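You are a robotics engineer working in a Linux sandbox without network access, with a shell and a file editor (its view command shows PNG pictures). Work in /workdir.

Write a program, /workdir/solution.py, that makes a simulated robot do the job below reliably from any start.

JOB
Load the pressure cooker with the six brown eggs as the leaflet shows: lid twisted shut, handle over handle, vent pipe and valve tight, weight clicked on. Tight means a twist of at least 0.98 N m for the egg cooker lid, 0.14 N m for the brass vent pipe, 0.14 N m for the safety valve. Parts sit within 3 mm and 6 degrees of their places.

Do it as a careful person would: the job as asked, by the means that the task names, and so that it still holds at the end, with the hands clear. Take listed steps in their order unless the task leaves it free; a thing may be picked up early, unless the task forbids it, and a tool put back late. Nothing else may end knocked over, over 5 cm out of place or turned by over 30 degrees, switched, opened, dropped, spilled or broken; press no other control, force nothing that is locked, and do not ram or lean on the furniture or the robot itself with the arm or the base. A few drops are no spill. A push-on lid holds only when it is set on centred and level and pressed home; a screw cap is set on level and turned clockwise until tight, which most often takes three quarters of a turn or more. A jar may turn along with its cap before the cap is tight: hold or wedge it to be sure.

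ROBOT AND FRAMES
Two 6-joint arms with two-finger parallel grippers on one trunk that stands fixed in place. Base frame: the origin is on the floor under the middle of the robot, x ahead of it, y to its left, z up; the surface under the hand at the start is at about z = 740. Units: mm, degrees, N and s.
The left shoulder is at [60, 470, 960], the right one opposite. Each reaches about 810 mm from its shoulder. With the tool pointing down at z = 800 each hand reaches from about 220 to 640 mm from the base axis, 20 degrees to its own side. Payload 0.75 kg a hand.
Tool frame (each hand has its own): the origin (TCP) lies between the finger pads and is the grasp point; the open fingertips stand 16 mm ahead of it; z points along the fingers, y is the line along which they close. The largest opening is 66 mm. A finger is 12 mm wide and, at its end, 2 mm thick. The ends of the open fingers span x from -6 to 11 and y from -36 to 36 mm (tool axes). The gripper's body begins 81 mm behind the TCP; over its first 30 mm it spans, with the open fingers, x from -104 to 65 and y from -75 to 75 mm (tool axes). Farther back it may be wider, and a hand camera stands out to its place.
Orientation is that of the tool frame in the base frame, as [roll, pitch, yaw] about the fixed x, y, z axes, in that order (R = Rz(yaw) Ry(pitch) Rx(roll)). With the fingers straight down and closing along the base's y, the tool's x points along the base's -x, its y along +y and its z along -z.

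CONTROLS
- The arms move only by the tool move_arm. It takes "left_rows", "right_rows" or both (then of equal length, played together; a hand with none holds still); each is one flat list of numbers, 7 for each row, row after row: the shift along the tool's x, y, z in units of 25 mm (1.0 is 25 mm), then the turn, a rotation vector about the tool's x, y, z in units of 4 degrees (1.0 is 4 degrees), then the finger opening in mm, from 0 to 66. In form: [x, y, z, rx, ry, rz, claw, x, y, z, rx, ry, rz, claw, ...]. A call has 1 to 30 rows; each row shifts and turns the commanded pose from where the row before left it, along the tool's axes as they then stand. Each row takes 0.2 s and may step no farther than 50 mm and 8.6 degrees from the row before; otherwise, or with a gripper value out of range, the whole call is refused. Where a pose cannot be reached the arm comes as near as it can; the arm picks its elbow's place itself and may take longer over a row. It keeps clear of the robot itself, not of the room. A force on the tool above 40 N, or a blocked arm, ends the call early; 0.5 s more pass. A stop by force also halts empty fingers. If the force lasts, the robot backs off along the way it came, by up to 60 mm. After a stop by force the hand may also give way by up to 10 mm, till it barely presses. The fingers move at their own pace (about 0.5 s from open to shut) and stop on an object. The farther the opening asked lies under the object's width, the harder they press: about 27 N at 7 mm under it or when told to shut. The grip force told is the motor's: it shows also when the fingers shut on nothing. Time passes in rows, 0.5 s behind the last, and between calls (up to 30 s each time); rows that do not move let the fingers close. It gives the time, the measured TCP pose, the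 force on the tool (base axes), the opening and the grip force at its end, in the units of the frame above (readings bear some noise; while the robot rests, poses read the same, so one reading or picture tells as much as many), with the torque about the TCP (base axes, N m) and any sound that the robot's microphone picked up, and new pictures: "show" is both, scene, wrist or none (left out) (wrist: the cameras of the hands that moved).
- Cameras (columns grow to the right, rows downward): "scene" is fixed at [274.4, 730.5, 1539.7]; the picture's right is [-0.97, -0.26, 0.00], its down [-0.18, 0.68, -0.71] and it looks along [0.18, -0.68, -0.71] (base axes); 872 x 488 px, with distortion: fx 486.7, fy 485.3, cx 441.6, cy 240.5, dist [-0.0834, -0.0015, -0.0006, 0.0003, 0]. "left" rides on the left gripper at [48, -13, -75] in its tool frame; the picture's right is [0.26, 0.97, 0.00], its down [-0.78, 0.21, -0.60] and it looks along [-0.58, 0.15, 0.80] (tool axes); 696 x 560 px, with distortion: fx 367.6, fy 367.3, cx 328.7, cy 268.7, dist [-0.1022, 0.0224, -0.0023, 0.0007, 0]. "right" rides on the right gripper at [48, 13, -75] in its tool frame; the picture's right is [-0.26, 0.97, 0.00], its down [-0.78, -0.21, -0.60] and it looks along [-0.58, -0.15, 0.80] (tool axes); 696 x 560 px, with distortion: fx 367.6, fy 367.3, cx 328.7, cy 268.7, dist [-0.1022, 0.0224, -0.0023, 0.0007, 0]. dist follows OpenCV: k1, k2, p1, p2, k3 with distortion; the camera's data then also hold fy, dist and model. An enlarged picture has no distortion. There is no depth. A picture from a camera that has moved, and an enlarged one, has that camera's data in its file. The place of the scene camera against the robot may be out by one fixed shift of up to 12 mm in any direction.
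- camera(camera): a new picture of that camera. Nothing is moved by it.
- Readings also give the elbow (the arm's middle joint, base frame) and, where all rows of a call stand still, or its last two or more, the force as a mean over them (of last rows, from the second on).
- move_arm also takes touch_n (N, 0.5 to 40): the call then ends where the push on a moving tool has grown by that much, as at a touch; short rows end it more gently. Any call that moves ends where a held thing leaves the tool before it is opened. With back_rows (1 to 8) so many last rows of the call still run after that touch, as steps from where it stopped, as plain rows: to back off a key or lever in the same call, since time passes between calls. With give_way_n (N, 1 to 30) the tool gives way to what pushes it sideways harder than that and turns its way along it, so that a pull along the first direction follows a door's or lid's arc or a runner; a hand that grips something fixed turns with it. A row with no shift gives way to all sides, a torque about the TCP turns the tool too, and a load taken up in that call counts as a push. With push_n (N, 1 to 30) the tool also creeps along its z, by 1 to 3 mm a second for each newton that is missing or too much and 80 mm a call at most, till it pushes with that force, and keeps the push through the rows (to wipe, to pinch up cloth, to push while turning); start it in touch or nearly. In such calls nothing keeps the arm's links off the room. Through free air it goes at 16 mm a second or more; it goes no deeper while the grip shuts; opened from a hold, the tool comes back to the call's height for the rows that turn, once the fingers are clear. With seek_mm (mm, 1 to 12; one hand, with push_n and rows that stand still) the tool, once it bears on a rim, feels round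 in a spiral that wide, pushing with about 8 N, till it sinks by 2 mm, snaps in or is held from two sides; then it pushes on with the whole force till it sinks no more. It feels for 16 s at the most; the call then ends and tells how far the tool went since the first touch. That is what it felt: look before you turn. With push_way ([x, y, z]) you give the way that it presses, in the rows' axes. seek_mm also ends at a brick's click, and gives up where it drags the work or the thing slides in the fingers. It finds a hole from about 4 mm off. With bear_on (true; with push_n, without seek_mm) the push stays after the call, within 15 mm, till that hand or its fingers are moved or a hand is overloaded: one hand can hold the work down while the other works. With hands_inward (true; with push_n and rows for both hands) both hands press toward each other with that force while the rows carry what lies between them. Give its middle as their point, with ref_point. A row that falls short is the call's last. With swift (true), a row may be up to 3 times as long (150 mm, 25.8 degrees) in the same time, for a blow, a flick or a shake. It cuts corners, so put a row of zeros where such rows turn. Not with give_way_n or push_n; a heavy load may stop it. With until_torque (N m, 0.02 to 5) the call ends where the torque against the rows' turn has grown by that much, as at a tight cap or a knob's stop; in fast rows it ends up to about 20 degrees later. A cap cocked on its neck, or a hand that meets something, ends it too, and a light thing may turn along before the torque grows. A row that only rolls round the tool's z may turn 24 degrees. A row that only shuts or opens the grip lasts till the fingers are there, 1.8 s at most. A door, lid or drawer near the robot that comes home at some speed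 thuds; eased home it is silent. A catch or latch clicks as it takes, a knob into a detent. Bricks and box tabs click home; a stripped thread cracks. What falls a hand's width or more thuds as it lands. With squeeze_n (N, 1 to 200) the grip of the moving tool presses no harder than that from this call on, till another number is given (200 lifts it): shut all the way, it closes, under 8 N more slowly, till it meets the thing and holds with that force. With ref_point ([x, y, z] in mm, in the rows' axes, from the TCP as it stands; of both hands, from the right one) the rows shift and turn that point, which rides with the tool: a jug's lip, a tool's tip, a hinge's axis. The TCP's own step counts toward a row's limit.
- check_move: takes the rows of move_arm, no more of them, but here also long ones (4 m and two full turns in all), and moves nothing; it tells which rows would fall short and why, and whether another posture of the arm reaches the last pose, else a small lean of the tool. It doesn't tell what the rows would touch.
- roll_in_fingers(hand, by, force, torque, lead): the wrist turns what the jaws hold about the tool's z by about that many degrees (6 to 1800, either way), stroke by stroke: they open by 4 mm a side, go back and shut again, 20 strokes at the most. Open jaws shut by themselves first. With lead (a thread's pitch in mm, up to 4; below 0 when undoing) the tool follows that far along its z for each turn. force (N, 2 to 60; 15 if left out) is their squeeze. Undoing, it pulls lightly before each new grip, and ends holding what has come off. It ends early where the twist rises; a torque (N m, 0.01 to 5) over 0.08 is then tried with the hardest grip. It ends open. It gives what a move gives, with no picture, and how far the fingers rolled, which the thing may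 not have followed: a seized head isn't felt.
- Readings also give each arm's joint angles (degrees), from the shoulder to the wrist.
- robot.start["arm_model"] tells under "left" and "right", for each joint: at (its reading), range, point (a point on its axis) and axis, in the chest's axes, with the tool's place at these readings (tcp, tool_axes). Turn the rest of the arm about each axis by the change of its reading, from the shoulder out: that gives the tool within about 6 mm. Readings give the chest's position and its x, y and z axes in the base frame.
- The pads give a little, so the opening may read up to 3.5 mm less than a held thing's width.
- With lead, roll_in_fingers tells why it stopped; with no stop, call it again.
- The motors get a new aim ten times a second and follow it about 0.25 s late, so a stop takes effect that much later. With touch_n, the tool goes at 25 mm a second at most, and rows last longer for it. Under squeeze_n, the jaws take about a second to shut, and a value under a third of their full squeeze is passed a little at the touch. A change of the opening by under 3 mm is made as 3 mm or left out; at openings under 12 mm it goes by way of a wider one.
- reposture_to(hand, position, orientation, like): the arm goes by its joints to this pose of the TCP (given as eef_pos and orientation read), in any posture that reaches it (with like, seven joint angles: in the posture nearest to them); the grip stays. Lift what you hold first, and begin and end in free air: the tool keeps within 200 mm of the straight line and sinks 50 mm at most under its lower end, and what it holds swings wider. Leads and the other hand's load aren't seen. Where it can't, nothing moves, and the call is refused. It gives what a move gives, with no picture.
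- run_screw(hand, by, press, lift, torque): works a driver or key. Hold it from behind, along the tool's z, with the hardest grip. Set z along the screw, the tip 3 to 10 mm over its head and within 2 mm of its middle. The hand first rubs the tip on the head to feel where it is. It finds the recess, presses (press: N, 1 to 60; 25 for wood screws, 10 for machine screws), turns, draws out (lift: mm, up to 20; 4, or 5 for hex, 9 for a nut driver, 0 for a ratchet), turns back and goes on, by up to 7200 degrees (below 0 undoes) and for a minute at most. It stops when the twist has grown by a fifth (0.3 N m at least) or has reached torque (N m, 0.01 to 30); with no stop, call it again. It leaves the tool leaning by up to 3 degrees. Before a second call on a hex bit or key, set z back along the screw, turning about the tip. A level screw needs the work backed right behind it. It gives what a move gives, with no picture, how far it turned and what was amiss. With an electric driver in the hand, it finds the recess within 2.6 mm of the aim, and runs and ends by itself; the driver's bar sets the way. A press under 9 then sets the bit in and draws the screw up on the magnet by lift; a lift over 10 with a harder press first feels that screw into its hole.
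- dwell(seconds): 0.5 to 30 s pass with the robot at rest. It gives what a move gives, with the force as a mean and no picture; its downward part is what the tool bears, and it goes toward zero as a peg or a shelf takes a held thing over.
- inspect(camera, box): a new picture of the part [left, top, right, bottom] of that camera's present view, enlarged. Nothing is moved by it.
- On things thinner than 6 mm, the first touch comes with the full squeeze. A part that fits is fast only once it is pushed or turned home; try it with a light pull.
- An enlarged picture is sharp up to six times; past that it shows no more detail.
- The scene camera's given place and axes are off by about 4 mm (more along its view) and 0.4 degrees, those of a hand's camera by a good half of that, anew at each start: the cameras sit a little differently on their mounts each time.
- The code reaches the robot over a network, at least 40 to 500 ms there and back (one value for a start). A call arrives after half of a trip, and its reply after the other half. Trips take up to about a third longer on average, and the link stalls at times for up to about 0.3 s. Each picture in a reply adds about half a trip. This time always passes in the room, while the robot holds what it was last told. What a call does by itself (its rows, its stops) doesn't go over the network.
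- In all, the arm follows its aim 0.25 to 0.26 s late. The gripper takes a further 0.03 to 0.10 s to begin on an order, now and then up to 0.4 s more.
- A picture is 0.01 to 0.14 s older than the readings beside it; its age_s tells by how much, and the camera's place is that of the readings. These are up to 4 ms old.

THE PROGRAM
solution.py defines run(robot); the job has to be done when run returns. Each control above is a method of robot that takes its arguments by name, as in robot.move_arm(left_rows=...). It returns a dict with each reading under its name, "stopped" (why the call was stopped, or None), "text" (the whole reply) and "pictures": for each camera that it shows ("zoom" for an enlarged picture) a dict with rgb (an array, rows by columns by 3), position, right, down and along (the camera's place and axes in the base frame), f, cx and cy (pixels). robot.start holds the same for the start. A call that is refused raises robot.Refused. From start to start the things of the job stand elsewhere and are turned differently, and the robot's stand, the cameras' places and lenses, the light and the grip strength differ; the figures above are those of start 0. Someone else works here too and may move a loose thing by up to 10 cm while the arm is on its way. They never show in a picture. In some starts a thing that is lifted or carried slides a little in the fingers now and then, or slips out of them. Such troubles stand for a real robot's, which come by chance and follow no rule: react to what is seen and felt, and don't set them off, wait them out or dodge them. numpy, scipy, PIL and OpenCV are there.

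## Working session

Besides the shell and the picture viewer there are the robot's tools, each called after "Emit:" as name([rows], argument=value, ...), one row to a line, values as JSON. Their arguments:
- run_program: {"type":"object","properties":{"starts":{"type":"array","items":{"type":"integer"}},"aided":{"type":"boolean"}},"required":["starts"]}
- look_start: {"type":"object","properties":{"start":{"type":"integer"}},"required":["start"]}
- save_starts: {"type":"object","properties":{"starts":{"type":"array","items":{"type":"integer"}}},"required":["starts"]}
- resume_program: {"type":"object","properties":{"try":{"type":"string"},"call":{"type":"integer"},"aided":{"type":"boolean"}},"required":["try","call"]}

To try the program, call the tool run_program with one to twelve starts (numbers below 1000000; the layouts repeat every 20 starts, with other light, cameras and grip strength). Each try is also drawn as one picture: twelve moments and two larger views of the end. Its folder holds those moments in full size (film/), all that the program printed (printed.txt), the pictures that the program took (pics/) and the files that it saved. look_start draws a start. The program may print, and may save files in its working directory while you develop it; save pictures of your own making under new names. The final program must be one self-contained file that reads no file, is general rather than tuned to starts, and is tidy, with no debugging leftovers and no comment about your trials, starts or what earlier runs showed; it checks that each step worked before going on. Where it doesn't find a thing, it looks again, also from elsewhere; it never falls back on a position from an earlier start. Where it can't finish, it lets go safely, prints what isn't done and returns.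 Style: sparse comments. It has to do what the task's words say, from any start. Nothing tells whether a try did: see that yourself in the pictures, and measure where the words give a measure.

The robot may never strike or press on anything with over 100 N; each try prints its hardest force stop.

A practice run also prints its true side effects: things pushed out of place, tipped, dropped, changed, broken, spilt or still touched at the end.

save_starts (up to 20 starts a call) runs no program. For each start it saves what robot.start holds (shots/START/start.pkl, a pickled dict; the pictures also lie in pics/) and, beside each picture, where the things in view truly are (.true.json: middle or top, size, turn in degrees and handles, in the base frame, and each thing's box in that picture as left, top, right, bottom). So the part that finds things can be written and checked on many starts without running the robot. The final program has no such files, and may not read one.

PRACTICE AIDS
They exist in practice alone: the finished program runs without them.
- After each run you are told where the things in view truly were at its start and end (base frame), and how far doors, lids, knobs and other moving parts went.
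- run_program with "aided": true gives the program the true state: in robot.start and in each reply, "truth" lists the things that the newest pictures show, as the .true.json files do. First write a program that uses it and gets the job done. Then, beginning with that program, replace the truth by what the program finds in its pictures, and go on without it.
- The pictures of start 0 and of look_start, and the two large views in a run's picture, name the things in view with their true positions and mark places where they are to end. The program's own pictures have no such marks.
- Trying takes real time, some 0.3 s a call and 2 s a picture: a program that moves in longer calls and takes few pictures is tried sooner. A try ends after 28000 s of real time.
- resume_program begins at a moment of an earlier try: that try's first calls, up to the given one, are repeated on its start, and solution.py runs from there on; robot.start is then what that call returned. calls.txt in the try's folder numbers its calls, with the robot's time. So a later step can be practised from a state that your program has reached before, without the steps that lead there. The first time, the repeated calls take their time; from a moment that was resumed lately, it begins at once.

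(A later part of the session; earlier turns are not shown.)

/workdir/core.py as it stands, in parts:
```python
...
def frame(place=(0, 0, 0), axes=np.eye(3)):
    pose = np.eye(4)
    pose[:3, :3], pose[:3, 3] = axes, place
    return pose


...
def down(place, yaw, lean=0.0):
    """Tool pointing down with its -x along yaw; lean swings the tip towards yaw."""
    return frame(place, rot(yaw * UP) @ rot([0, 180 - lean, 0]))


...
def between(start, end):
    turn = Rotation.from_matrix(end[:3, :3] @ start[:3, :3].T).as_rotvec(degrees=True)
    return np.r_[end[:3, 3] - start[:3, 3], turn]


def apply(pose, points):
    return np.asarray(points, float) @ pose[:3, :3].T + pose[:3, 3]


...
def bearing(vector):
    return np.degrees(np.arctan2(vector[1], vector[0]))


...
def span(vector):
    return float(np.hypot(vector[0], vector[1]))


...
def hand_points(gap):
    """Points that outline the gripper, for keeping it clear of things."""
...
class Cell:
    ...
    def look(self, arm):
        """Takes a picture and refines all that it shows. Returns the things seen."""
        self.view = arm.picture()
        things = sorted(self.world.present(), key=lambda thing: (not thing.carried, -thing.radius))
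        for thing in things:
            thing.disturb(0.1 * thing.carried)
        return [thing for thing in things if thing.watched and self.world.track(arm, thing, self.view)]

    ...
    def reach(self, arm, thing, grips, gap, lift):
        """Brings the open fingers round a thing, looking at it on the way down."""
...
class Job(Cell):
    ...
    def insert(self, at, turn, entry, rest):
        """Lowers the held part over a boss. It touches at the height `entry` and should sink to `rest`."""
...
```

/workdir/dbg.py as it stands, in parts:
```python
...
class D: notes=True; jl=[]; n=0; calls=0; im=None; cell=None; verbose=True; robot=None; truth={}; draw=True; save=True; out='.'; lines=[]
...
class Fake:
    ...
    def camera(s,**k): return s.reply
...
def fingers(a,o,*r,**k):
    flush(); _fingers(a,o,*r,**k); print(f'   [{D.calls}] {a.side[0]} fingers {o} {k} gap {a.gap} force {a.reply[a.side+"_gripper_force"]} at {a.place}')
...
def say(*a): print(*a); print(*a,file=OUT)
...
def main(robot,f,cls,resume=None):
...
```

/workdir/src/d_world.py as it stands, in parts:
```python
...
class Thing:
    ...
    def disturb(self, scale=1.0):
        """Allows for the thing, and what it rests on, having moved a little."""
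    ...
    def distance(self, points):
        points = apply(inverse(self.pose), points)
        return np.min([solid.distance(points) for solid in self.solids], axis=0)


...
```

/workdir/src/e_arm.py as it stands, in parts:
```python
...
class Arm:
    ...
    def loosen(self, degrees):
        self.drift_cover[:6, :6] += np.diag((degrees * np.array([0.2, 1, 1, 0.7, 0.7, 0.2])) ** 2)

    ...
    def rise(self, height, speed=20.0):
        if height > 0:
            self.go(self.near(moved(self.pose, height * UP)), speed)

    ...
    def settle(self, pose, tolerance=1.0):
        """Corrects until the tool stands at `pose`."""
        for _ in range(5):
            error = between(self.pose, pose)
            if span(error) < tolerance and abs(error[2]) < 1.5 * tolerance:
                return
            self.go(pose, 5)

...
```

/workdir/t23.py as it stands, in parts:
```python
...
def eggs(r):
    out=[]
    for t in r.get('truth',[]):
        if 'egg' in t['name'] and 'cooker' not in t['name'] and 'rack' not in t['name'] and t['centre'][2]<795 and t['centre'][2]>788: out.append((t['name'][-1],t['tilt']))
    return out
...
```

View /workdir/runs/043_start49/look071.jpg

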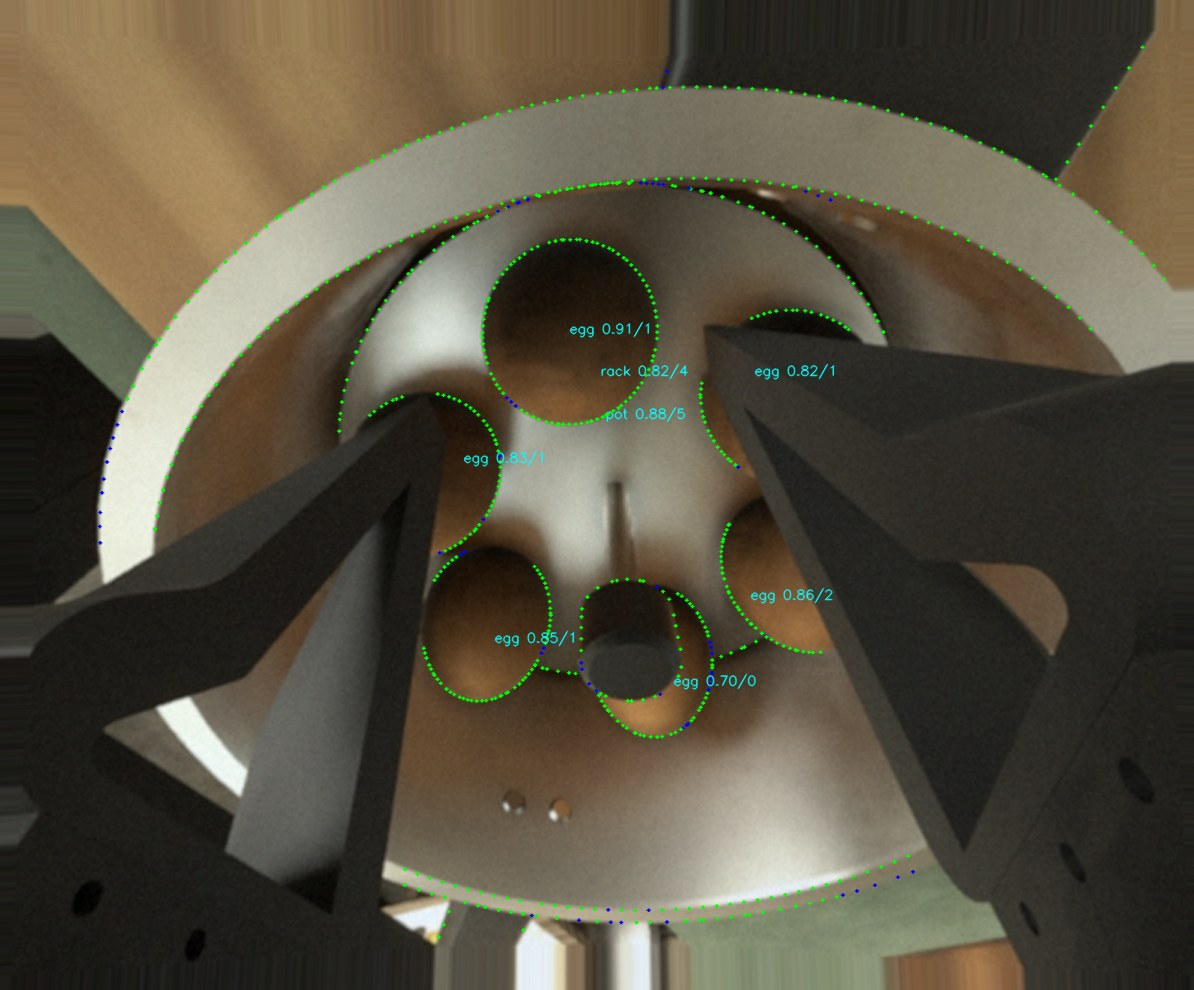

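```bash
cd /workdir; for s in 49 50 53; do for n in 4 5 6; do echo "== $s egg $n"; awk -v n=$n '/NOTE over room/{k++} k==n{print} /NOTE left/&&k==n{exit}' runs/043_start$s/log.txt | grep -v look | tail -9 | head -7 | cut -c1-150 | sed 's/\[[0-9]*\] r//'; done; done | head -75
```

```text
== 49 egg 4
    n1 at [ 481.2 -149.9  803. ] lag [-0.7 -0.5 -0.1 -0.1  0.2  0. ] F [-8.6 -6.6  0.7] M [-0.07, 0.02, 0.03] gap 41.8 supp -1.4
    n1 at [ 480.8 -149.1  800.8] lag [-0.2 -1.3 -0.  -0.4  0.   0.1] F [-3.8 -1.7  1.5] M [0.0, -0.07, -0.04] gap 41.8 supp -0.6
    n1 at [ 480.4 -150.3  798.7] lag [ 0.2 -0.1 -0.1 -0.2 -0.  -0.1] F [2.3 3.7 4.9] M [0.03, 0.1, -0.02] gap 41.8 supp 2.8
   NOTE set down [-0.2  0.1 -0.9]: egg est [ 482.1 -151.9  789.8] yaw 168.2 tilt 1.0 [-0.5  0.9] | true [ 487. -155.  791.] yaw 0 tilt 0 z [763.0, 819
    fingers 50 {} gap 49.8 force 0.0 at [ 480.4 -151.   798.2]
    n3 at [ 479.6 -151.3  804.8] lag [ 0.8  0.4  1.4  0.4 -0.2  0. ] F [-0.7 -0.5 -4.8] M [0.01, -0.12, -0.03] gap 49.8
    n12 at [ 480.1 -150.6  894. ] lag [-0.5 -0.7  0.8  0.2 -0.1 -0.2] F [-1.4 -0.1 -4.2] M [0.04, -0.1, -0.04] gap 49.8
== 49 egg 5
    n1 at [456.7 -56.2 802.6] lag [ 0.1 -0.1 -0.6 -0.  -0.   0.2] F [-1.7 -2.8  2.9] M [0.05, 0.05, 0.15] gap 41.8 supp 0.9
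    n1 at [457.5 -56.2 800.5] lag [-0.7 -0.1 -0.7 -0.1 -0.  -0.1] F [2.  1.5 3.1] M [-0.01, 0.05, -0.06] gap 41.8 supp 1.1
    n1 at [457.2 -56.8 799.1] lag [-0.5  0.5 -1.6  0.1  0.  -0.1] F [ 0.2 -1.5  4.3] M [0.2, 0.13, 0.16] gap 41.8 supp 2.3
   NOTE set down [ 0.4 -0.5  0.6]: egg est [457.5 -55.3 791.3] yaw 0.7 tilt 1.1 [-0.2 -1.1] | true [463. -58. 793.] yaw 0 tilt 2 z [764.0, 822.0] 
    fingers 50 {} gap 49.2 force 0.1 at [458.  -57.5 798.1]
    n3 at [459.2 -56.9 805.4] lag [-1.2 -0.5  0.6  0.   0.1  0.4] F [-0.5 -1.8 -4.4] M [0.06, -0.03, 0.09] gap 49.8
    n12 at [458.8 -56.8 896.1] lag [ 0.4 -0.1 -0.6  0.2 -0.  -0.1] F [ 1.   0.3 -4.9] M [0.11, -0.04, 0.1] gap 49.8
== 49 egg 6
    n1 at [ 386.7 -124.8  803.4] lag [ 1.   0.8 -0.   0.3 -0.1 -0.2] F [-3.6 -2.6  1.9] M [-0.12, -0.02, -0.09] gap 41.8 supp -0.3
    n1 at [ 388.1 -122.6  802.2] lag [-0.4 -1.4 -1.  -0.3  0.2 -0.2] F [-0.6 -0.3  2.3] M [-0.01, 0.03, -0.02] gap 41.8 supp 0.1
    n1 at [ 388.1 -123.9  800.2] lag [-0.5 -0.1 -1.3 -0.3  0.1 -0. ] F [1.6 2.8 4. ] M [-0.04, 0.14, 0.06] gap 41.8 supp 1.8
   NOTE set down [0.5 0.2 0.2]: egg est [ 386.5 -124.3  791. ] yaw 34.5 tilt 1.2 [1.2 0.1] | true [ 391. -127.  792.] yaw 0 tilt 1 z [763.0, 820.0] 
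    fingers 50 {} gap 49.4 force 0.1 at [ 388.7 -124.7  799.9]
    n3 at [ 388.5 -124.8  806.8] lag [ 0.2  0.2  1.1  0.2 -0.3  0.1] F [ 0.  -0.6 -4.1] M [0.04, -0.07, 0.14] gap 49.8
    n12 at [ 389.  -124.4  897.2] lag [-0.4 -0.4 -0.3 -0.1  0.1 -0.3] F [-1.1  0.2 -4.7] M [0.07, -0.02, 0.08] gap 49.8
== 50 egg 4
    n1 at [ 487.3 -156.1  804.6] lag [-0.7 -0.7 -1.9 -0.2  0.4  0.1] F [2.9 2.4 0.8] M [0.02, 0.09, -0.01] gap 41.9 supp -2.0
    n2 at [ 486.5 -156.5  801.8] lag [ 0.1 -0.3 -1.2  0.   0.   0.1] F [-7.7 -3.7  2.1] M [-0.12, 0.0, -0.03] gap 41.9 supp -0.7
    n1 at [ 487.3 -155.5  800.4] lag [-0.7 -1.3 -1.9 -0.2  0.4 -0.1] F [-0.2  1.3  1.5] M [-0.11, 0.11, -0.11] gap 41.9 supp -1.3
   NOTE set down [0.7 1.3 0.9]: egg est [ 488.  -155.8  791.9] yaw 190.3 tilt 1.7 [-1.2  1.2] | true [ 484. -158.  793.] yaw 0 tilt 0 z [765.0, 821.0]
    fingers 50 {} gap 49.5 force 0.1 at [ 486.4 -154.8  799.4]
    n3 at [ 486.8 -154.1  807.4] lag [-0.4 -0.7  0.   0.  -0.1 -0.2] F [-0.7 -1.2 -4.1] M [0.12, -0.01, 0.02] gap 49.8
    n12 at [ 486.1 -153.8  897.1] lag [ 0.6 -0.3  0.3 -0.2 -0.1 -0.1] F [-1.  -1.3 -3.6] M [-0.01, -0.09, -0.07] gap 49.8
== 50 egg 5
    n1 at [459.3 -64.3 800.6] lag [ 0.8 -0.3  0.6 -0.1  0.   0.1] F [1.6 2.  1.9] M [-0.1, 0.03, -0.02] gap 41.9 supp -0.3
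    n1 at [458.7 -64.8 799.2] lag [ 1.4  0.2  0.   0.1 -0.2 -0.5] F [-9.7 -9.   1.1] M [-0.01, 0.02, -0.03] gap 41.9 supp -1.1
    n1 at [460.3 -64.  798.9] lag [-0.2 -0.6 -1.7 -0.1  0.3  0.1] F [ -9.9 -10.5   1.7] M [0.01, 0.02, 0.07] gap 41.9 supp -0.5
   NOTE set down [0.2 0.6 0.8]: egg est [461.2 -60.3 791.7] yaw 0.4 tilt 1.9 [-1.4 -1.4] | true [458. -62. 793.] yaw 0 tilt 1 z [764.0, 821.0] 
    fingers 50 {} gap 49.2 force 0.0 at [460.6 -63.8 799. ]
    n3 at [461.1 -64.2 802.8] lag [-0.5  0.4  4.2  0.3 -0.1  0.3] F [-0.1  0.4 -4.6] M [0.0, -0.11, 0.08] gap 49.8
    n12 at [460.3 -64.8 893.8] lag [ 0.8  0.4 -1.  -0.2 -0.1  0.1] F [ 0.1  0.4 -4.6] M [0.09, -0.03, 0.09] gap 49.8
== 50 egg 6
    n1 at [ 391.9 -131.7  803.1] lag [-0.  -0.   1.2  0.   0.   0.1] F [ 3.   3.5 -4.3] M [-0.04, -0.03, 0.03] gap 41.9
    n1 at [ 392.4 -132.4  799.8] lag [-0.5  0.7  0.4 -0.  -0.1 -0. ] F [0.7 0.4 1.5] M [-0.08, 0.0, -0.05] gap 41.9 supp -0.9
    n1 at [ 392.2 -132.3  797.7] lag [-0.3  0.6 -0.6 -0.  -0.2 -0. ] F [-1.9 -1.8  3.3] M [0.03, 0.06, 0.05] gap 41.9 supp 0.9
   NOTE set down [ 0.3 -0.6 -0.5]: egg est [ 390.8 -132.8  790.3] yaw 33.2 tilt 1.6 [1.6 0.1] | true [ 386. -134.  791.] yaw 0 tilt 0 z [763.0, 819.0]
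    fingers 50 {} gap 48.8 force 0.0 at [ 392.6 -132.4  797.6]
    n3 at [ 393.9 -131.6  806.2] lag [-1.3 -0.8 -0.6 -0.1  0.3  0.3] F [ 2.2  2.9 -4. ] M [-0.1, 0.01, -0.02] gap 49.8
    n12 at [ 393.6 -132.1  896.8] lag [ 0.3  0.5 -0.6  0.1  0.1  0.2] F [-0.5 -0.3 -4.4] M [0.12, 0.0, 0.02] gap 49.8
== 53 egg 4
    n1 at [ 482.7 -146.9  802.4] lag [-0.6 -1.3 -1.4 -0.3  0.1 -0.1] F [-0.7 -0.3  2.3] M [-0.04, 0.09, 0.04] gap 41.8 supp 0.2
    n1 at [ 483.3 -147.7  801.2] lag [-1.2 -0.5 -2.2 -0.   0.3 -0.2] F [-0.7  0.7  2.8] M [0.08, -0.04, 0.06] gap 41.8 supp 0.7
    n1 at [ 481.7 -147.8  798.7] lag [ 0.4 -0.4  0.3  0.1  0.   0. ] F [-1.7 -0.4  2.5] M [-0.05, -0.08, 0.11] gap 41.8 supp 0.4
   NOTE set down [-0.4  0.4 -1.3]: egg est [ 483.  -148.9  789.6] yaw 350.5 tilt 2.0 [-1.5  1.4] | true [ 487. -153.  791.] yaw 0 tilt 0 z [763.0, 819
    fingers 50 {} gap 49.8 force 0.0 at [ 481.4 -147.5  798.7]
    n2 at [ 481.1 -148.2  802. ] lag [ 0.3  0.7  4.7  0.4 -0.4  0.1] F [ 0.6  0.7 -5.1] M [0.03, -0.11, 0.03] gap 49.8
    n12 at [ 480.5 -148.2  891.9] lag [ 0.6 -0.1  0.2 -0.1 -0.1 -0.1] F [ 0.3  0.8 -3.7] M [-0.05, -0.08, -0.05] gap 49.8
== 53 egg 5
    n1 at [459.  -53.1 801.5] lag [-0.2  0.2 -2.3 -0.2  0.2  0.2] F [-9.8 -9.5  3.8] M [0.06, -0.24, -0.13] gap 41.8 supp 1.7
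    n1 at [458.8 -53.4 801.8] lag [-0.1  0.5 -2.6  0.1 -0.2  0.1] F [-11.2 -12.2   4.3] M [0.25, -0.44, -0.16] gap 41.6 supp 2.2
    n1 at [460.3 -52.1 801.2] lag [-1.6 -0.8 -2.  -0.3  0.2  0.2] F [0.9 2.4 9.5] M [0.23, -0.77, -0.21] gap 41.6 supp 7.4
   NOTE set down [1.6 0.9 1. ]: egg est [460.4 -51.  792. ] yaw 0.2 tilt 1.6 [-0.2 -1.6] | true [466. -54. 793.] yaw 0 tilt 1 z [765.0, 822.0] 
    fingers 50 {} gap 49.6 force 0.0 at [459.6 -53.  801.4]
    n2 at [458.2 -53.1 806.9] lag [ 1.4  0.1  2.5 -0.  -0.4 -0. ] F [ 0.2  0.9 -4.6] M [0.02, -0.07, -0.06] gap 49.8
    n12 at [458.3 -52.3 896. ] lag [-0.1 -0.8  0.9 -0.1 -0.1 -0.4] F [ 1.3  0.5 -4.2] M [0.07, -0.02, 0.08] gap 49.8
== 53 egg 6
    n1 at [ 387.3 -122.3  801.8] lag [ 0.3  2.1  0.8  0.5 -0.2 -0. ] F [-4.4 -5.9  2.1] M [0.06, 0.01, -0.01] gap 41.8 supp 0.1
    n1 at [ 388.8 -120.8  800.5] lag [-1.2  0.6 -0.3 -0.1  0.3  0.1] F [1.6 1.2 1.5] M [-0.08, 0.01, 0.01] gap 41.8 supp -0.5
    n1 at [ 388.9 -120.6  799. ] lag [-1.3  0.4 -1.2  0.1 -0.   0.1] F [-5.5 -7.2  3.1] M [0.07, -0.01, -0.06] gap 41.8 supp 1.1
   NOTE set down [ 1.3 -0.4  0.2]: egg est [ 389.1 -120.6  791. ] yaw 33.7 tilt 1.4 [1.4 0.1] | true [ 394. -122.  792.] yaw 0 tilt 0 z [764.0, 820.0]
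    fingers 50 {} gap 49.6 force 0.0 at [ 390.3 -119.7  799.2]
    n2 at [ 391.5 -117.3  807.2] lag [-1.3 -2.4 -0.  -0.3  0.   0. ] F [ 3.6  2.6 -2.7] M [0.0, -0.04, 0.09] gap 49.8
    n12 at [ 391.6 -117.2  895.7] lag [ 0.1  0.1  1.6  0.3 -0.2  0.2] F [-0.3  0.5 -3.3] M [0.09, 0.01, 0.08] gap 49.8
```

```bash
cd /workdir; cat res.sh; cat > solution.py <<'E'
import sys; sys.path.insert(0,'/workdir')
from dbg import *
def test(c):
    arm=c.right
    def tr():
        T=D.robot.camera(camera='scene')['truth']; out=[]
        for e in c.eggs:
            m=[t for t in T if t['name']=='brown egg' and span(np.array(t['centre'])-e.place)<20]
            out.append(m[0]['tilt'] if m else None)
        return out,[t['centre'][:2] for t in T if 'rack' in t['name']]
    for k,lean,x in ((4,-12,-1),(5,-12,-1),(3,-15,-1),(1,-9,-1),(2,-6,-1)):
        egg=c.eggs[k]
        grips=[down([0,0,-1.5],bearing(c.pot.place-egg.place),lean)@frame([x,0,-10])]
        try:
            c.choose=lambda *a: grips[0]
            pose=c.reach(arm,egg,grips,46,45); arm.settle(pose,.5)
        except Mishap as m: say(k,lean,m); continue
        for gap in (46,49.5,53,56.5,60):
            arm.fingers(gap,3); pts=apply(arm.pose,hand_points(arm.gap))
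            say(k,lean,arm.gap,'err',between(pose,arm.pose)[:3],f'pot {c.pot.distance(pts).min():.1f} eggs',np.array([e.distance(pts).min() for e in c.eggs]).clip(None,9),tr(),arm.force)
        arm.fingers(50,3); arm.rise(90,10); c.rack.disturb(.3); c.look(arm)
        for e in c.eggs: c.world.loosen(e.slot,[1,1,.5,4,4,0])
def run(robot): main(robot,test,Job,'/workdir/runs/043_start53/ck_09.pkl')
E
grep "checkpoint 09" runs/043_start53/log.txt
```

```text
#!/bin/bash
# res.sh RUN CK [job expr] : makes solution.py resume from a checkpoint
cat > solution.py <<F
import sys; sys.path.insert(0,'/workdir')
from dbg import *
def run(robot): main(robot,${3:-Job.work},Job,'/workdir/runs/$1/ck_$2.pkl')
F
python3 -c "
from dbg import *
print('call',load('/workdir/runs/$1/ck_$2.pkl')[1])"
== checkpoint 09 call 373
```

Emit:
resume_program(try="043_start53", call=373, aided=true)

```text
start 53: the program ran to its end; ended at 569 s after 3 calls; force stops 0; side effects: none; picture: runs/044_start53/film.png
truly, at the start (base frame, mm): egg rack middle [570.0, -275.0, 797.0], turned -90.0 degrees; brown egg middle [433.0, -270.0, 785.0], turned -90.0 degrees; brown egg middle [433.0, -335.0, 785.0], turned -90.0 degrees; brown egg middle [433.0, -400.0, 785.0], turned -90.0 degrees; brown egg middle [371.0, -270.0, 785.0], turned -90.0 degrees; brown egg middle [371.0, -335.0, 785.0], turned -90.0 degrees; brown egg middle [371.0, -400.0, 785.0], turned -90.0 degrees; egg cooker lid middle [502.0, 236.0, 779.0], turned -55.0 degrees; brass vent pipe middle [380.0, 370.0, 777.0], turned -90.0 degrees; safety valve middle [380.0, 305.0, 768.0], turned -90.0 degrees; whistle weight middle [380.0, 240.0, 770.0], turned -90.0 degrees; egg cooker pot middle [508.0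, -51.0, 802.0], turned -50.0 degrees; cooker parts board middle [500.0, -20.0, 754.0], turned -90.0 degrees
truly, at the end (base frame, mm): egg rack middle [448.0, -108.0, 801.0], turned -107.0 degrees; brown egg middle [432.0, -164.0, 791.0], turned 40.0 degrees; brown egg middle [505.0, -95.0, 791.0], turned -46.0 degrees; brown egg middle [408.0, -66.0, 791.0], turned -82.0 degrees; brown egg middle [488.0, -150.0, 791.0], turned -101.0 degrees; brown egg middle [465.0, -52.0, 791.0], turned -90.0 degrees; brown egg middle [392.0, -122.0, 791.0], turned -57.0 degrees; egg cooker lid middle [502.0, 236.0, 779.0], turned -55.0 degrees; brass vent pipe middle [380.0, 370.0, 777.0], turned -90.0 degrees; safety valve middle [380.0, 305.0, 768.0], turned -90.0 degrees; whistle weight middle [380.0, 240.0, 770.0], turned -90.0 degrees; egg cooker pot middle [413.0, -143.0, 802.0], turned -46.0 degrees; cooker parts board middle [500.0, -20.0, 754.0], turned -90.0 degrees; cooker leaflet middle [846.0, -130.0, 873.0], turned -92.0 degrees
e 1091, in sees
    seen = self.look(arm)
  File "/workdir/core.py", line 1082, in look
    self.view = arm.picture()
                ~~~~~~~~~~~^^
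  File "/workdir/core.py", line 833, in picture
    picture = Picture(self.robot.camera(camera=self.side)['pictures'][self.side])
                      ~~~~~~~~~~~~~~~~~^^^^^^^^^^^^^^^^^^
  File "/workdir/dbg.py", line 52, in call
    if D.save: dump((D.cell,k['camera'],r),f'look{D.n:03d}.pkl')
               ~~~~^^^^^^^^^^^^^^^^^^^^^^^^^^^^^^^^^^^^^^^^^^^^^
  File "/workdir/dbg.py", line 26, in dump
    with open(f,'wb') as h: Pk(h).dump(o)
                            ~~~~~~~~~~^^^
AttributeError: Can't get local object 'test.<locals>.<lambda>'

calls 376 looks 62 cpu 1 wall 4
```

```bash
cd /workdir; sed -i 's/c.choose=lambda \*a: grips\[0\]/Job.choose=lambda *a: grips[0]/' solution.py
```

```text
(no output)
```

Emit:
resume_program(try="043_start53", call=373, aided=true)

```text
start 53: the program ran to its end; ended at 809 s after 168 calls; force stops 0; side effects: none; picture: runs/045_start53/film.png
truly, at the start (base frame, mm): egg rack middle [570.0, -275.0, 797.0], turned -90.0 degrees; brown egg middle [433.0, -270.0, 785.0], turned -90.0 degrees; brown egg middle [433.0, -335.0, 785.0], turned -90.0 degrees; brown egg middle [433.0, -400.0, 785.0], turned -90.0 degrees; brown egg middle [371.0, -270.0, 785.0], turned -90.0 degrees; brown egg middle [371.0, -335.0, 785.0], turned -90.0 degrees; brown egg middle [371.0, -400.0, 785.0], turned -90.0 degrees; egg cooker lid middle [502.0, 236.0, 779.0], turned -55.0 degrees; brass vent pipe middle [380.0, 370.0, 777.0], turned -90.0 degrees; safety valve middle [380.0, 305.0, 768.0], turned -90.0 degrees; whistle weight middle [380.0, 240.0, 770.0], turned -90.0 degrees; egg cooker pot middle [508.0, -51.0, 802.0], turned -50.0 degrees; cooker parts board middle [500.0, -20.0, 754.0], turned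 -90.0 degrees
truly, at the end (base frame, mm): egg rack middle [450.0, -103.0, 801.0], turned -108.0 degrees; brown egg middle [432.0, -159.0, 791.0], turned 37.0 degrees; brown egg middle [508.0, -90.0, 791.0], turned -44.0 degrees; brown egg middle [411.0, -60.0, 791.0], turned -83.0 degrees; brown egg middle [489.0, -147.0, 791.0], turned -106.0 degrees; brown egg middle [468.0, -47.0, 791.0], turned -89.0 degrees; brown egg middle [394.0, -115.0, 791.0], turned -59.0 degrees; egg cooker lid middle [502.0, 237.0, 779.0], turned -55.0 degrees; brass vent pipe middle [380.0, 370.0, 777.0], turned -90.0 degrees; safety valve middle [380.0, 305.0, 768.0], turned -90.0 degrees; whistle weight middle [380.0, 240.0, 770.0], turned -90.0 degrees; egg cooker pot middle [416.0, -141.0, 802.0], turned -46.0 degrees; cooker parts board middle [500.0, -20.0, 754.0], turned -90.0 degrees; cooker leaflet middle [846.0, -130.0, 873.0], turned -92.0 degrees
6.6 eggs [9.  0.4 0.8 9.  3.9 9. ] ([1, 1, 1, 0, 2, 3], [[448.0, -108.0]]) [ 7.1  7.2 -3.1]
4 -12 52.8 err [-0.5 -1.1  2.8] pot 6.4 eggs [9.  0.  0.2 9.  5.  9. ] ([1, 0, 4, 0, 2, 3], [[448.0, -108.0]]) [-1.2 -0.9 -2.6]
4 -12 57.0 err [-0.6 -0.3  3.3] pot 4.6 eggs [ 9.  -0.1 -0.2  9.   6.7  9. ] ([1, 2, 5, 0, 2, 3], [[448.0, -108.0]]) [ 2.1  2.  -1.4]
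4 -12 60.0 err [0.8 0.5 3.7] pot 3.5 eggs [9.  0.2 0.5 9.  8.  9. ] ([1, 2, 5, 0, 2, 3], [[448.0, -108.0]]) [ 7.2  6.8 -2.4]
5 -12 45.0 err [ 0.4 -0.2  1.3] pot 9.0 eggs [1.4 9.  1.8 9.  9.  1.2] ([1, 2, 2, 0, 2, 3], [[448.0, -108.0]]) [-3.2 -2.9  0.1]
5 -12 49.0 err [-0.2 -0.6  1.5] pot 7.3 eggs [0.7 9.  0.9 9.  9.  2.9] ([1, 2, 2, 0, 2, 3], [[448.0, -108.0]]) [-1.6 -0.6  0.8]
5 -12 53.0 err [-0.5 -0.3  2.2] pot 6.4 eggs [0.4 9.  0.1 9.  9.  5.2] ([1, 2, 3, 0, 2, 3], [[448.0, -108.0]]) [-1.9 -1.1  0.6]
5 -12 56.0 err [-0.4 -0.2  2.7] pot 5.5 eggs [ 0.1  9.  -0.5  9.   9.   6.7] ([2, 2, 5, 0, 2, 3], [[449.0, -108.0]]) [-0.9 -0.2  3. ]
5 -12 59.6 err [-0.5  0.2  3. ] pot 4.6 eggs [-0.3  9.  -1.2  9.   9.   8.3] ([3, 1, 6, 1, 2, 3], [[449.0, -107.0]]) [-2.2 -1.   2.5]
3 -15 47.6 err [ 1.9 -0.4  0.7] pot 8.8 eggs [ 0.9 -1.   9.   1.7  9.   9. ] ([2, 3, 6, 1, 1, 2], [[449.0, -106.0]]) [4.7 1.7 2.5]
3 -15 50.4 err [ 2.1 -0.4  1. ] pot 8.0 eggs [ 0.4 -1.5  9.   2.9  9.   9. ] ([3, 4, 6, 1, 1, 2], [[449.0, -106.0]]) [5.1 2.4 3.4]
3 -15 53.2 err [ 2.6 -0.5  1.3] pot 6.9 eggs [ 0.2 -2.   9.   3.9  9.   9. ] ([3, 6, 5, 1, 1, 2], [[449.0, -106.0]]) [5.1 2.5 4. ]
3 -15 56.4 err [ 2.9 -1.2  1.7] pot 5.5 eggs [ 0.1 -1.8  9.   5.8  9.   9. ] ([4, 7, 5, 0, 1, 2], [[449.0, -106.0]]) [-2.3 -2.7  0.9]
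3 -15 60.4 err [ 3.4 -1.5  2.1] pot 3.6 eggs [ 0.2 -1.8  9.   7.7  9.   9. ] ([5, 8, 5, 0, 1, 2], [[449.0, -106.0]]) [-0.1 -0.3  0.9]
1 -9 45.6 err [-0.2 -0.4  0.3] pot 4.0 eggs [9.  1.6 9.  3.3 2.6 9. ] ([5, 8, 5, 0, 1, 2], [[449.0, -106.0]]) [0.1 1.4 2.2]
1 -9 48.8 err [-0.2 -0.6 -0.3] pot 3.1 eggs [9.  3.  9.  2.1 1.4 9. ] ([5, 8, 5, 0, 1, 2], [[449.0, -106.0]]) [1.7 2.3 5.4]
1 -9 51.2 err [-1.1 -1.   0.2] pot 3.0 eggs [9.  4.  9.  1.2 0.3 9. ] ([5, 8, 5, 2, 2, 2], [[449.0, -106.0]]) [-3.  -1.8  2.3]
1 -9 55.0 err [-1.4 -0.7  0.6] pot 1.8 eggs [ 9.   6.2  9.   0.6 -0.8  9. ] ([5, 8, 4, 3, 3, 2], [[448.0, -105.0]]) [0.  0.7 3. ]
1 -9 57.8 err [-1.1 -0.6  1.1] pot 0.8 eggs [ 9.   7.5  9.   0.6 -1.   9. ] ([4, 7, 4, 5, 4, 2], [[448.0, -105.0]]) [1.1 0.4 2.6]
2 -6 the hand does not get to the egg
calls 541 looks 83 cpu 18 wall 409
```

```bash
cd /workdir; awk '/NOTE gripped: rack/{f=1} f{print} /Again: the rack does not/{exit}' runs/043_start52/log.txt | cut -c1-190 | tail -32; grep -E "NOTE (set down|left)" runs/043_start52/log.txt | grep -E "rack|pot" | cut -c1-220
```

```text
     rack 0.79/7/160 [ 2.6 -0.3 86.5] 50.8 t0.7; lid 0.82/1/121 [546.8 271.2 752.1] 215.4; pot 0.80/1/171 [ 440.4 -111.9  751.9] 222.9
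   [62] r n2 at [ 442.4 -111.1  969.2] lag [ 1.6 -0.4 -4.5  0.1  0.3  0.1] F [0.7 1.1 1.2] M [-0.01, 0.1, 0.08] gap 21.1 supp 0.0
   [63] r n4 at [ 444.8 -112.1  957.4] lag [-0.8  0.6 -0.1 -0.  -0.   0.1] F [0.7 2.3 0.3] M [-0.14, 0.02, -0.05] gap 21.1 supp -0.6
   [64] r n2 at [ 445.6 -111.7  950.8] lag [-1.6  0.2 -0.8 -0.1  0.1  0.1] F [0.  0.9 2. ] M [-0.08, 0.02, 0.02] gap 21.1 supp 1.1
   [65] r n3 at [ 445.3 -111.7  943. ] lag [-1.3  0.2 -0.4 -0.1  0.1  0.1] F [0.9 0.5 1.7] M [-0.12, 0.02, 0.04] gap 21.1 supp 0.3
   [66] r n2 at [ 444.9 -112.8  935.7] lag [-0.8  1.4 -0.5  0.2 -0.   0.2] F [1.3 0.6 1.6] M [-0.04, 0.1, -0.05] gap 21.1 supp -0.0
   [67] r n3 at [ 444.3 -112.9  926.2] lag [-0.2  1.5  1.6  0.4 -0.1  0.1] F [2.5 0.3 1.1] M [-0.03, 0.08, -0.04] gap 21.1 supp -0.4
   [68] r n2 at [ 444.  -110.9  921.3] lag [ 0.1 -0.6 -0.8 -0.2 -0.   0. ] F [1.2 0.5 2. ] M [-0.12, 0.03, -0.05] gap 21.1 supp 0.5
   [69] r n3 at [ 444.1 -111.2  913.3] lag [-0.  -0.3 -0.2 -0.2  0.1 -0.1] F [1.1 1.6 1.8] M [-0.06, 0.1, -0.08] gap 21.1 supp 0.2
   [70] r n2 at [ 443.6 -112.3  904.8] lag [ 0.4  0.8  0.9  0.2 -0.1 -0. ] F [-2.9 -2.1 -0.5] M [0.07, 0.0, 0.12] gap 21.1 supp -2.1
   [71] r n2 at [ 444.8 -111.6  898.9] lag [-0.7  0.1 -0.6  0.2 -0.  -0. ] F [1.1 0.6 1.3] M [-0.03, 0.12, 0.12] gap 21.1 supp -0.3
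  look 18 [72] right at [ 444.8 -111.6  898.9]
     rack 0.94/1/207 [ 2.7 -0.2 87.1] 50.8; pot 0.70/1/144 [ 440.5 -111.7  751.9] 222.8; egg 0.76/0/35
   [73] r n2 at [ 443.6 -112.2  889.8] lag [ 0.2  0.7  1.4  0.1 -0.2 -0.1] F [3.1 1.1 0.1] M [-0.09, 0.05, 0.06] gap 21.1 supp -1.4
   [74] r n2 at [ 443.8 -112.3  884.2] lag [ 0.   0.9 -0.2  0.1 -0.1  0.5] F [-1.5 -2.4  0.3] M [0.0, 0.08, 0.08] gap 21.1 supp -1.2
   [75] r n2 at [ 445.2 -111.3  877.5] lag [-1.4 -0.1 -0.8  0.1  0.1 -0.1] F [1.1 1.4 0.6] M [-0.07, 0.12, -0.09] gap 21.1 supp -0.9
   [76] r n3 at [ 444.2 -111.5  869.6] lag [-0.4  0.1 -0.2  0.1  0.1 -0.1] F [1.6 1.  0.6] M [-0.01, 0.12, -0.06] gap 21.1 supp -0.6
   [77] r n2 at [ 443.8 -110.4  863.1] lag [-0.  -1.  -0.9 -0.1  0.  -0.1] F [1.1 0.2 1. ] M [-0.11, 0.04, 0.07] gap 21.1 supp -0.1
   [78] r n3 at [ 443.4 -110.6  854.8] lag [ 0.4 -0.8  0.1 -0.1  0.  -0.2] F [1.1 0.6 1.2] M [-0.13, 0.02, -0.02] gap 21.1 supp 0.1
  look 19 [79] right at [ 443.4 -110.6  854.8]
     rack 0.94/0/204 [ 2.7 -0.2 87.2] 50.8; pot 0.74/7/47 [ 430.6 -109.3  751.9] 222.6
   [80] r n3 at [ 438.9 -112.3  850.4] lag [-5.1  3.1  0.7 -0.2  0.8  0.7] F [12.8  8.1 -2.1] M [0.0, 0.02, 0.04] gap 21.1
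   [81] r n2 at [ 438.  -111.8  851.7] lag [-4.2  2.6 -0.6 -0.2  0.7  0.2] F [-0.8 -4.1 -2.3] M [0.0, -0.24, -0.03] gap 21.1
   [82] r n2 at [ 437.1 -111.1  853.3] lag [-3.3  1.9 -2.2 -0.   0.5  0.1] F [-1.6 -5.9 -0.5] M [0.05, -0.16, 0.06] gap 21.1
   [83] r n2 at [ 435.8 -111.3  852.9] lag [-2.   2.2 -1.8  0.1  0.1  0.2] F [ 0.4 -3.7  1.2] M [-0.16, -0.09, 0.01] gap 21.1
   [84] r n1 at [ 434.8 -108.7  852.8] lag [-1.  -0.4 -1.7 -0.2  0.3  0. ] F [ 3.6 -0.1  1.6] M [-0.1, -0.04, 0.03] gap 21.1
   [85] r n1 at [ 434.  -108.9  850.8] lag [-0.2 -0.2 -0.6 -0.1 -0.   0. ] F [ 1.5 -2.6  0.8] M [0.04, -0.23, 0.01] gap 21.1 supp -0.3
   [86] r n1 at [ 434.  -108.9  850.3] lag [-0.2 -0.2 -2.7 -0.   0.1  0.3] F [ 2.7 -0.8  4.4] M [-0.03, 0.16, 0.1] gap 21.1 supp 3.3
  look 20 [87] right at [ 434.  -108.9  850.3]
     rack 0.84/7/195 [-4.7 -0.3 87. ] 50.0 t5.9; NO pot 0.31/1/43 [ 430.  -109.   751.8] 222.9
   NOTE set down: rack est [ 438.2 -108.8  763.3] yaw 13.0 tilt 5.6 [-5.6 -0.2] | true [ 434. -110.  753.] yaw 253 tilt 5 z [753.0, 863.0] 
Again: the rack does not go down into the pot
   NOTE set down: rack est [ 438.2 -108.8  763.3] yaw 13.0 tilt 5.6 [-5.6 -0.2] | true [ 434. -110.  753.] yaw 253 tilt 5 z [753.0, 863.0] 
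   NOTE set down: rack est [ 437.3 -108.1  758.9] yaw 13.5 tilt 2.7 [-2.6 -0.6] | true [ 436. -110.  754.] yaw 253 tilt 2 z [754.0, 854.0] 
   NOTE left [-0.1 -3.7  3.3] 1.7: rack est [ 436.9 -108.4  755. ] yaw 13.4 tilt 0.1 [-0.1 -0. ] | true [ 437. -110.  756.] yaw 253 tilt 0 z [756.0, 846.0] 
   NOTE left: pot est [ 439.4 -111.2  751.7] yaw 221.8 tilt 0.2 [-0.2  0.1] | true [ 439.5 -111.9  752. ] yaw 223 tilt 0 z [752.0, 852.0] 
   NOTE set down: rack est [ 435.4 -110.3  755.2] yaw 12.2 tilt 0.0 [ 0. -0.] | true [ 436. -112.  756.] yaw 252 tilt 0 z [756.0, 846.0] 
   NOTE left [ 1.9 -2.5  3.8] -0.7: rack est [ 435.7 -110.3  755.4] yaw 12.3 tilt 0.1 [-0.  -0.1] | true [ 436. -112.  756.] yaw 252 tilt 0 z [756.0, 846.0] 
   NOTE left: pot est [ 438.8 -110.8  751.7] yaw 223.0 tilt 0.2 [-0.2  0.1] | true [ 439.5 -111.9  752. ] yaw 223 tilt 0 z [752.0, 852.0] 
```

```bash
cd /workdir; awk '/NOTE checked: pot/{f=1} f' runs/043_start50/log.txt | grep -E "NOTE|Again|stand|fingers|supp [3-9]" | cut -c1-190 | head -40
```

```text
   NOTE checked: pot est [ 445.6 -117.3  751.6] yaw 225.9 tilt 0.1 [-0.1  0. ] | true [ 440.7 -119.1  752. ] yaw 226 tilt 0 z [752.0, 852.0] 
   [378] r n3 at [459.6 -63.3 803.1] lag [-1.   0.1 -4.  -0.   0.2 -0. ] F [-8.1 -8.1  8.5] M [0.29, -0.52, -0.08] gap 50.5 supp 5.7
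   [389] r n2 at [460.6 -63.2 804.6] lag [-2.   0.5 -5.9 -0.2  0.3  0.2] F [ 2.5  2.1 10.1] M [0.34, -0.83, -0.32] gap 50.2 supp 7.7
   [400] r n3 at [459.9 -62.6 803.5] lag [-1.7 -0.7 -5.5 -0.3  0.4  0.3] F [-3.5 -2.5  8.2] M [0.31, -0.73, -0.14] gap 50.8 supp 5.6
   [411] r n2 at [459.5 -62.1 802.9] lag [-0.7 -0.7 -4.8 -0.2  0.1  0.1] F [-1.6 -1.6  9.2] M [0.21, -0.59, -0.23] gap 50.5 supp 6.8
   [425] r fingers 0 {'squeeze_n': 8} gap 41.9 force 6.4 at [458.9 -62.2 796.1]
   [426] r fingers 0 {} gap 41.9 force 6.0 at [458.9 -62.2 796. ]
   NOTE gripped: egg est [459.  -61.1 789.3] yaw 1.8 tilt 4.9 [-4.2 -2.6] | true [456. -62. 791.] yaw 0 tilt 5 z [761.0, 822.0] 
   NOTE lifted: egg est [457.5 -60.3 832.5] yaw 1.7 tilt 5.8 [-4.7 -3.4] | true [454. -62. 834.] yaw 0 tilt 5 z [804.0, 865.0] 
   NOTE over room -0.0 [ 0.9 -0.2  6.9]: egg est [458.8 -58.7 844.1] yaw 1.9 tilt 0.6 [ 0.3 -0.5] | true [456. -60. 845.] yaw 0 tilt 1 z [817.0, 874.0] 
   [439] r n3 at [459.5 -61.1 811.9] lag [ 0.3 -0.3 -4.6  0.2 -0.2  0. ] F [-16.2 -14.7   5.5] M [0.29, -0.56, -0.24] gap 41.9 supp 3.8
   NOTE set down [-0.3  0.2 14.5]: egg est [459.1 -60.  805.1] yaw 1.8 tilt 0.3 [0.2 0.2] | true [456. -62. 806.] yaw 0 tilt 2 z [777.0, 835.0] 
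Again: the egg does not go into its hole
   NOTE over home: egg est [ 375.6 -333.3  814.5] yaw 0.0 tilt 0.2 [0.1 0.1] | true [ 372. -334.  814.] yaw 0 tilt 1 z [785.0, 843.0] 
   [457] r n1 at [ 375.3 -335.5  791.5] lag [ 0.6  0.3 -2.8 -0.   0.1 -0.2] F [-5.2 -2.7  8.3] M [-0.01, 0.16, -0.06] gap 41.9 supp 5.8
   NOTE home [-0.5 -0.3 -0.5]: egg est [ 375.  -334.2  784.5] yaw 0.3 tilt 0.1 [-0.1 -0. ] | true [ 371. -335.  785.] yaw 0 tilt 1 z [757.0, 814.0] 
   [460] r fingers 57.9 {} gap 57.8 force 0.1 at [ 375.6 -334.6  791.5]
   [465] l fingers 66 {} gap 66.0 force 0.2 at [ 259.1  400.6 1059.2]
   NOTE found: egg est [ 375.3 -334.5  783.7] yaw 175.9 tilt 38.4 [-34.4  -8.8] | true [ 371. -335.  785.] yaw 0 tilt 1 z [756.0, 814.0] 
stand up 38.35602407611607 15.000000000000018 23.356024076116054
   [484] r fingers 0 {'squeeze_n': 8} gap 41.9 force 6.5 at [ 373.8 -334.5  795.7]
   [485] r fingers 0 {} gap 41.9 force 6.5 at [ 373.8 -334.5  795.7]
   NOTE gripped: egg est [ 375.2 -333.6  784.6] yaw 175.9 tilt 38.8 [-35.  -8.] | true [ 371. -335.  785.] yaw 0 tilt 1 z [756.0, 814.0] 
Again: the egg does not sit well in the hand
   NOTE over home: egg est [ 376.4 -334.6  813.3] yaw 344.3 tilt 0.1 [ 0. -0.] | true [ 370. -335.  813.] yaw 0 tilt 38 z [775.0, 851.0] 
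   [504] r n1 at [ 370.2 -332.   798.8] lag [-0.2 -1.2 -1.3 -0.3  0.2 -0.2] F [-1.3  0.7  6.4] M [-0.05, 0.04, -0.01] gap 41.9 supp 3.9
   NOTE home [0.3 1.3 4.1]: egg est [ 375.8 -332.6  789.2] yaw 345.2 tilt 0.4 [-0.2 -0.3] | true [ 370. -333.  789.] yaw 0 tilt 39 z [751.0, 827.0] 
   [507] r fingers 57.9 {} gap 57.8 force 0.1 at [ 369.8 -332.5  798.6]
   [512] l fingers 66 {} gap 66.0 force 0.1 at [ 259.8  400.8 1059.1]
   NOTE found: egg est [ 370.9 -334.1  784.2] yaw 174.0 tilt 53.5 [-46.1   0.2] | true [ 366. -334.  786.] yaw 0 tilt 53 z [748.0, 824.0] 
stand up 53.5417179050193 25.000000000000004 28.54171790501928
   [529] r fingers 0 {'squeeze_n': 8} gap 41.9 force 7.1 at [ 366.8 -334.3  795.1]
   [530] r fingers 0 {} gap 41.9 force 7.1 at [ 366.8 -334.4  795.1]
   NOTE gripped: egg est [ 371.2 -334.   784.8] yaw 173.1 tilt 53.7 [-46.2   0.3] | true [ 366. -335.  786.] yaw 0 tilt 53 z [747.0, 824.0] 
   NOTE lifted: egg est [ 372.3 -333.6  836.1] yaw 173.5 tilt 53.1 [-45.8  -0.2] | true [ 368. -334.  838.] yaw 0 tilt 53 z [800.0, 876.0] 
   NOTE over home: egg est [ 374.7 -331.   811.9] yaw 345.1 tilt 0.2 [ 0.1 -0.1] | true [ 370. -333.  812.] yaw 0 tilt 1 z [784.0, 840.0] 
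   [550] r n1 at [ 370.4 -332.6  793.8] lag [-0.2 -0.4 -1.8 -0.1  0.3  0.2] F [-6.7 -2.7  9.5] M [0.01, 0.11, 0.0] gap 42.2 supp 6.1
   NOTE home [ 0.2  0.4 -1.3]: egg est [ 375.8 -333.5  783.8] yaw 344.4 tilt 0.3 [-0.3 -0.1] | true [ 371. -335.  785.] yaw 0 tilt 1 z [757.0, 813.0] 
   [553] r fingers 57.9 {} gap 57.8 force 0.2 at [ 371.8 -332.   794.4]
   NOTE found: egg est [ 376.5 -334.   783.6] yaw 310.0 tilt 1.5 [1.5 0.3] | true [ 371. -335.  785.] yaw 0 tilt 1 z [757.0, 814.0] 
```

```bash
cd /workdir; awk '/Again: the rack does not/{f=1} f{print} /Not right/{exit}' runs/043_start52/log.txt | grep -E "look|rack|pot" | cut -c1-170 | grep -v "^  look" | head -60
```

```text
Again: the rack does not go down into the pot
     rack 0.95/2/216 [-8.8 -0.4 86.3] 49.6 t9.0; pot 0.84/6/52 [ 440.  -110.4  751.8] 223.3
     rack 0.95/0/216 [-8.8 -0.4 86.3] 49.6 t9.0
   NOTE over home: rack est [ 569.1 -272.3  780.4] yaw 30.7 tilt 0.1 [0.1 0. ] | true [ 570. -275.  780.] yaw 270 tilt 0 z [780.0, 870.0] 
   NOTE home [-1.2  0.2 -0.2]: rack est [ 568.2 -272.8  751.7] yaw 30.7 tilt 0.2 [0.2 0.2] | true [ 569. -275.  752.] yaw 270 tilt 0 z [752.0, 842.0] 
     pot 0.92/1/105 [ 439.9 -110.7  751.8] 223.4; rack 0.94/0/210 [ 568.7 -272.4  752.3] 30.6
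   NOTE found: rack est [ 568.7 -272.4  752.3] yaw 30.6 tilt 0.3 [-0.3  0.1] | true [ 569. -275.  752.] yaw 270 tilt 0 z [752.0, 842.0] 
     pot 0.74/1/62 [ 440.  -111.   751.8] 223.4; rack 0.95/0/218 [ 568.8 -272.7  752.1] 30.6
     pot 0.75/2/34 [ 440.1 -110.8  751.8] 223.3; rack 0.97/0/225 [ 569.  -272.7  752.1] 30.6
   NOTE gripped: rack est [ 569.  -272.7  752.1] yaw 30.6 tilt 0.3 [-0.2  0.2] | true [ 569. -275.  752.] yaw 270 tilt 0 z [752.0, 842.0] 
     rack 0.94/0/204 [ 5.5 -0.2 87.7] 50.6; pot 0.71/1/56 [ 440.1 -110.9  751.8] 223.4
   NOTE lifted: rack est [ 570.3 -272.8  866.9] yaw 30.7 tilt 0.4 [-0.2  0.3] | true [ 570. -275.  867.] yaw 271 tilt 0 z [867.0, 958.0] 
     rack 0.82/0/102 [ 5.5 -0.2 87.7] 50.6; lid 0.87/0/117 [546.9 271.2 752.1] 215.4; pot 0.76/3/215 [ 440.1 -111.4  751.8] 223.1
     rack 0.89/0/205 [ 5.4 -0.2 87.8] 50.6; egg 0.90/1/86; egg 0.82/0/38; egg 0.83/0/52; egg 0.80/0/35
     rack 0.80/1/160 [ 5.4 -0.3 87.8] 50.6; lid 0.84/1/116 [546.9 271.7 752.1] 215.3; pot 0.79/2/169 [ 440.  -111.5  751.7] 223.0
     rack 0.93/0/208 [ 5.5 -0.2 87.8] 50.6; pot 0.55/2/140 [ 439.9 -111.5  751.8] 223.0; egg 0.69/0/33
     rack 0.94/0/208 [ 5.5 -0.2 87.9] 50.6; pot 0.67/6/51 [ 430.5 -109.1  751.7] 223.0
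     rack 0.88/1/191 [ 2.2 -0.2 87.9] 49.9 t2.2; NO pot 0.23/1/41 [ 430.4 -109.1  751.7] 223.0
   NOTE set down: rack est [ 437.3 -108.1  758.9] yaw 13.5 tilt 2.7 [-2.6 -0.6] | true [ 436. -110.  754.] yaw 253 tilt 2 z [754.0, 854.0] 
     lid 0.88/1/115 [546.8 271.7 752.1] 215.3; pot 0.78/6/214 [ 439.1 -111.5  751.7] 222.8; rack 0.73/5/56 [ 436.9 -108.3  755.3] 13.5
     pot 0.71/17/162 [ 438.1 -110.8  751.7] 221.8; rack 0.94/9/204 [ 437.  -108.4  755. ] 13.4; egg 0.64/0/36; egg 0.76/0/57; egg 0.90/0/52
   NOTE left [-0.1 -3.7  3.3] 1.7: rack est [ 436.9 -108.4  755. ] yaw 13.4 tilt 0.1 [-0.1 -0. ] | true [ 437. -110.  756.] yaw 253 tilt 0 z [756.0, 846.0] 
   NOTE left: pot est [ 439.4 -111.2  751.7] yaw 221.8 tilt 0.2 [-0.2  0.1] | true [ 439.5 -111.9  752. ] yaw 223 tilt 0 z [752.0, 852.0] 
Again: the rack is not centred in the pot
     lid 0.72/0/26 [546.8 271.8 752.1] 215.3; pot 0.69/0/187 [ 439.2 -111.   751.7] 221.8; rack 0.91/2/215 [ 436.5 -108.1  755.2] 13.6
     pot 0.63/3/155 [ 439.4 -111.1  751.7] 221.9; rack 0.89/1/217 [ 436.4 -108.1  755.3] 13.5
   NOTE gripped: rack est [ 436.4 -108.1  755.3] yaw 13.5 tilt 0.0 [ 0. -0.] | true [ 437. -110.  756.] yaw 253 tilt 0 z [756.0, 846.0] 
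     rack 0.93/0/207 [ 1.  -0.1 83.2] 30.3; NO pot 0.41/1/40 [ 439.3 -111.   751.7] 221.9
   NOTE lifted: rack est [ 435.3 -110.7  760.6] yaw 13.4 tilt 0.5 [0.4 0.2] | true [ 436. -112.  760.] yaw 253 tilt 1 z [760.0, 853.0] 
     rack 0.75/0/57 [ 1.  -0.1 83.3] 30.3 t0.6; lid 0.83/0/121 [546.7 271.7 752.1] 215.3; pot 0.70/2/220 [ 439.2 -111.   751.7] 222.2
     rack 0.92/0/207 [ 0.9 -0.1 83.3] 30.3; pot 0.63/1/40 [ 435.1 -110.1  751.7] 222.1
     rack 0.90/0/206 [ 1.  -0.1 83.2] 30.3; NO pot 0.43/0/41 [ 435.4 -110.2  751.7] 222.3
   NOTE set down: rack est [ 435.4 -110.3  755.2] yaw 12.2 tilt 0.0 [ 0. -0.] | true [ 436. -112.  756.] yaw 252 tilt 0 z [756.0, 846.0] 
     lid 0.83/1/120 [546.7 271.8 752.2] 215.3; pot 0.78/5/212 [ 438.6 -110.9  751.7] 222.7; rack 0.84/4/56 [ 436.  -110.4  755.5] 12.4
     pot 0.66/3/172 [ 438.6 -110.8  751.7] 223.0; rack 0.95/2/204 [ 435.7 -110.3  755.4] 12.3
   NOTE left [ 1.9 -2.5  3.8] -0.7: rack est [ 435.7 -110.3  755.4] yaw 12.3 tilt 0.1 [-0.  -0.1] | true [ 436. -112.  756.] yaw 252 tilt 0 z [756.0, 846.0] 
   NOTE left: pot est [ 438.8 -110.8  751.7] yaw 223.0 tilt 0.2 [-0.2  0.1] | true [ 439.5 -111.9  752. ] yaw 223 tilt 0 z [752.0, 852.0] 
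Not right: the rack is not centred in the pot
```

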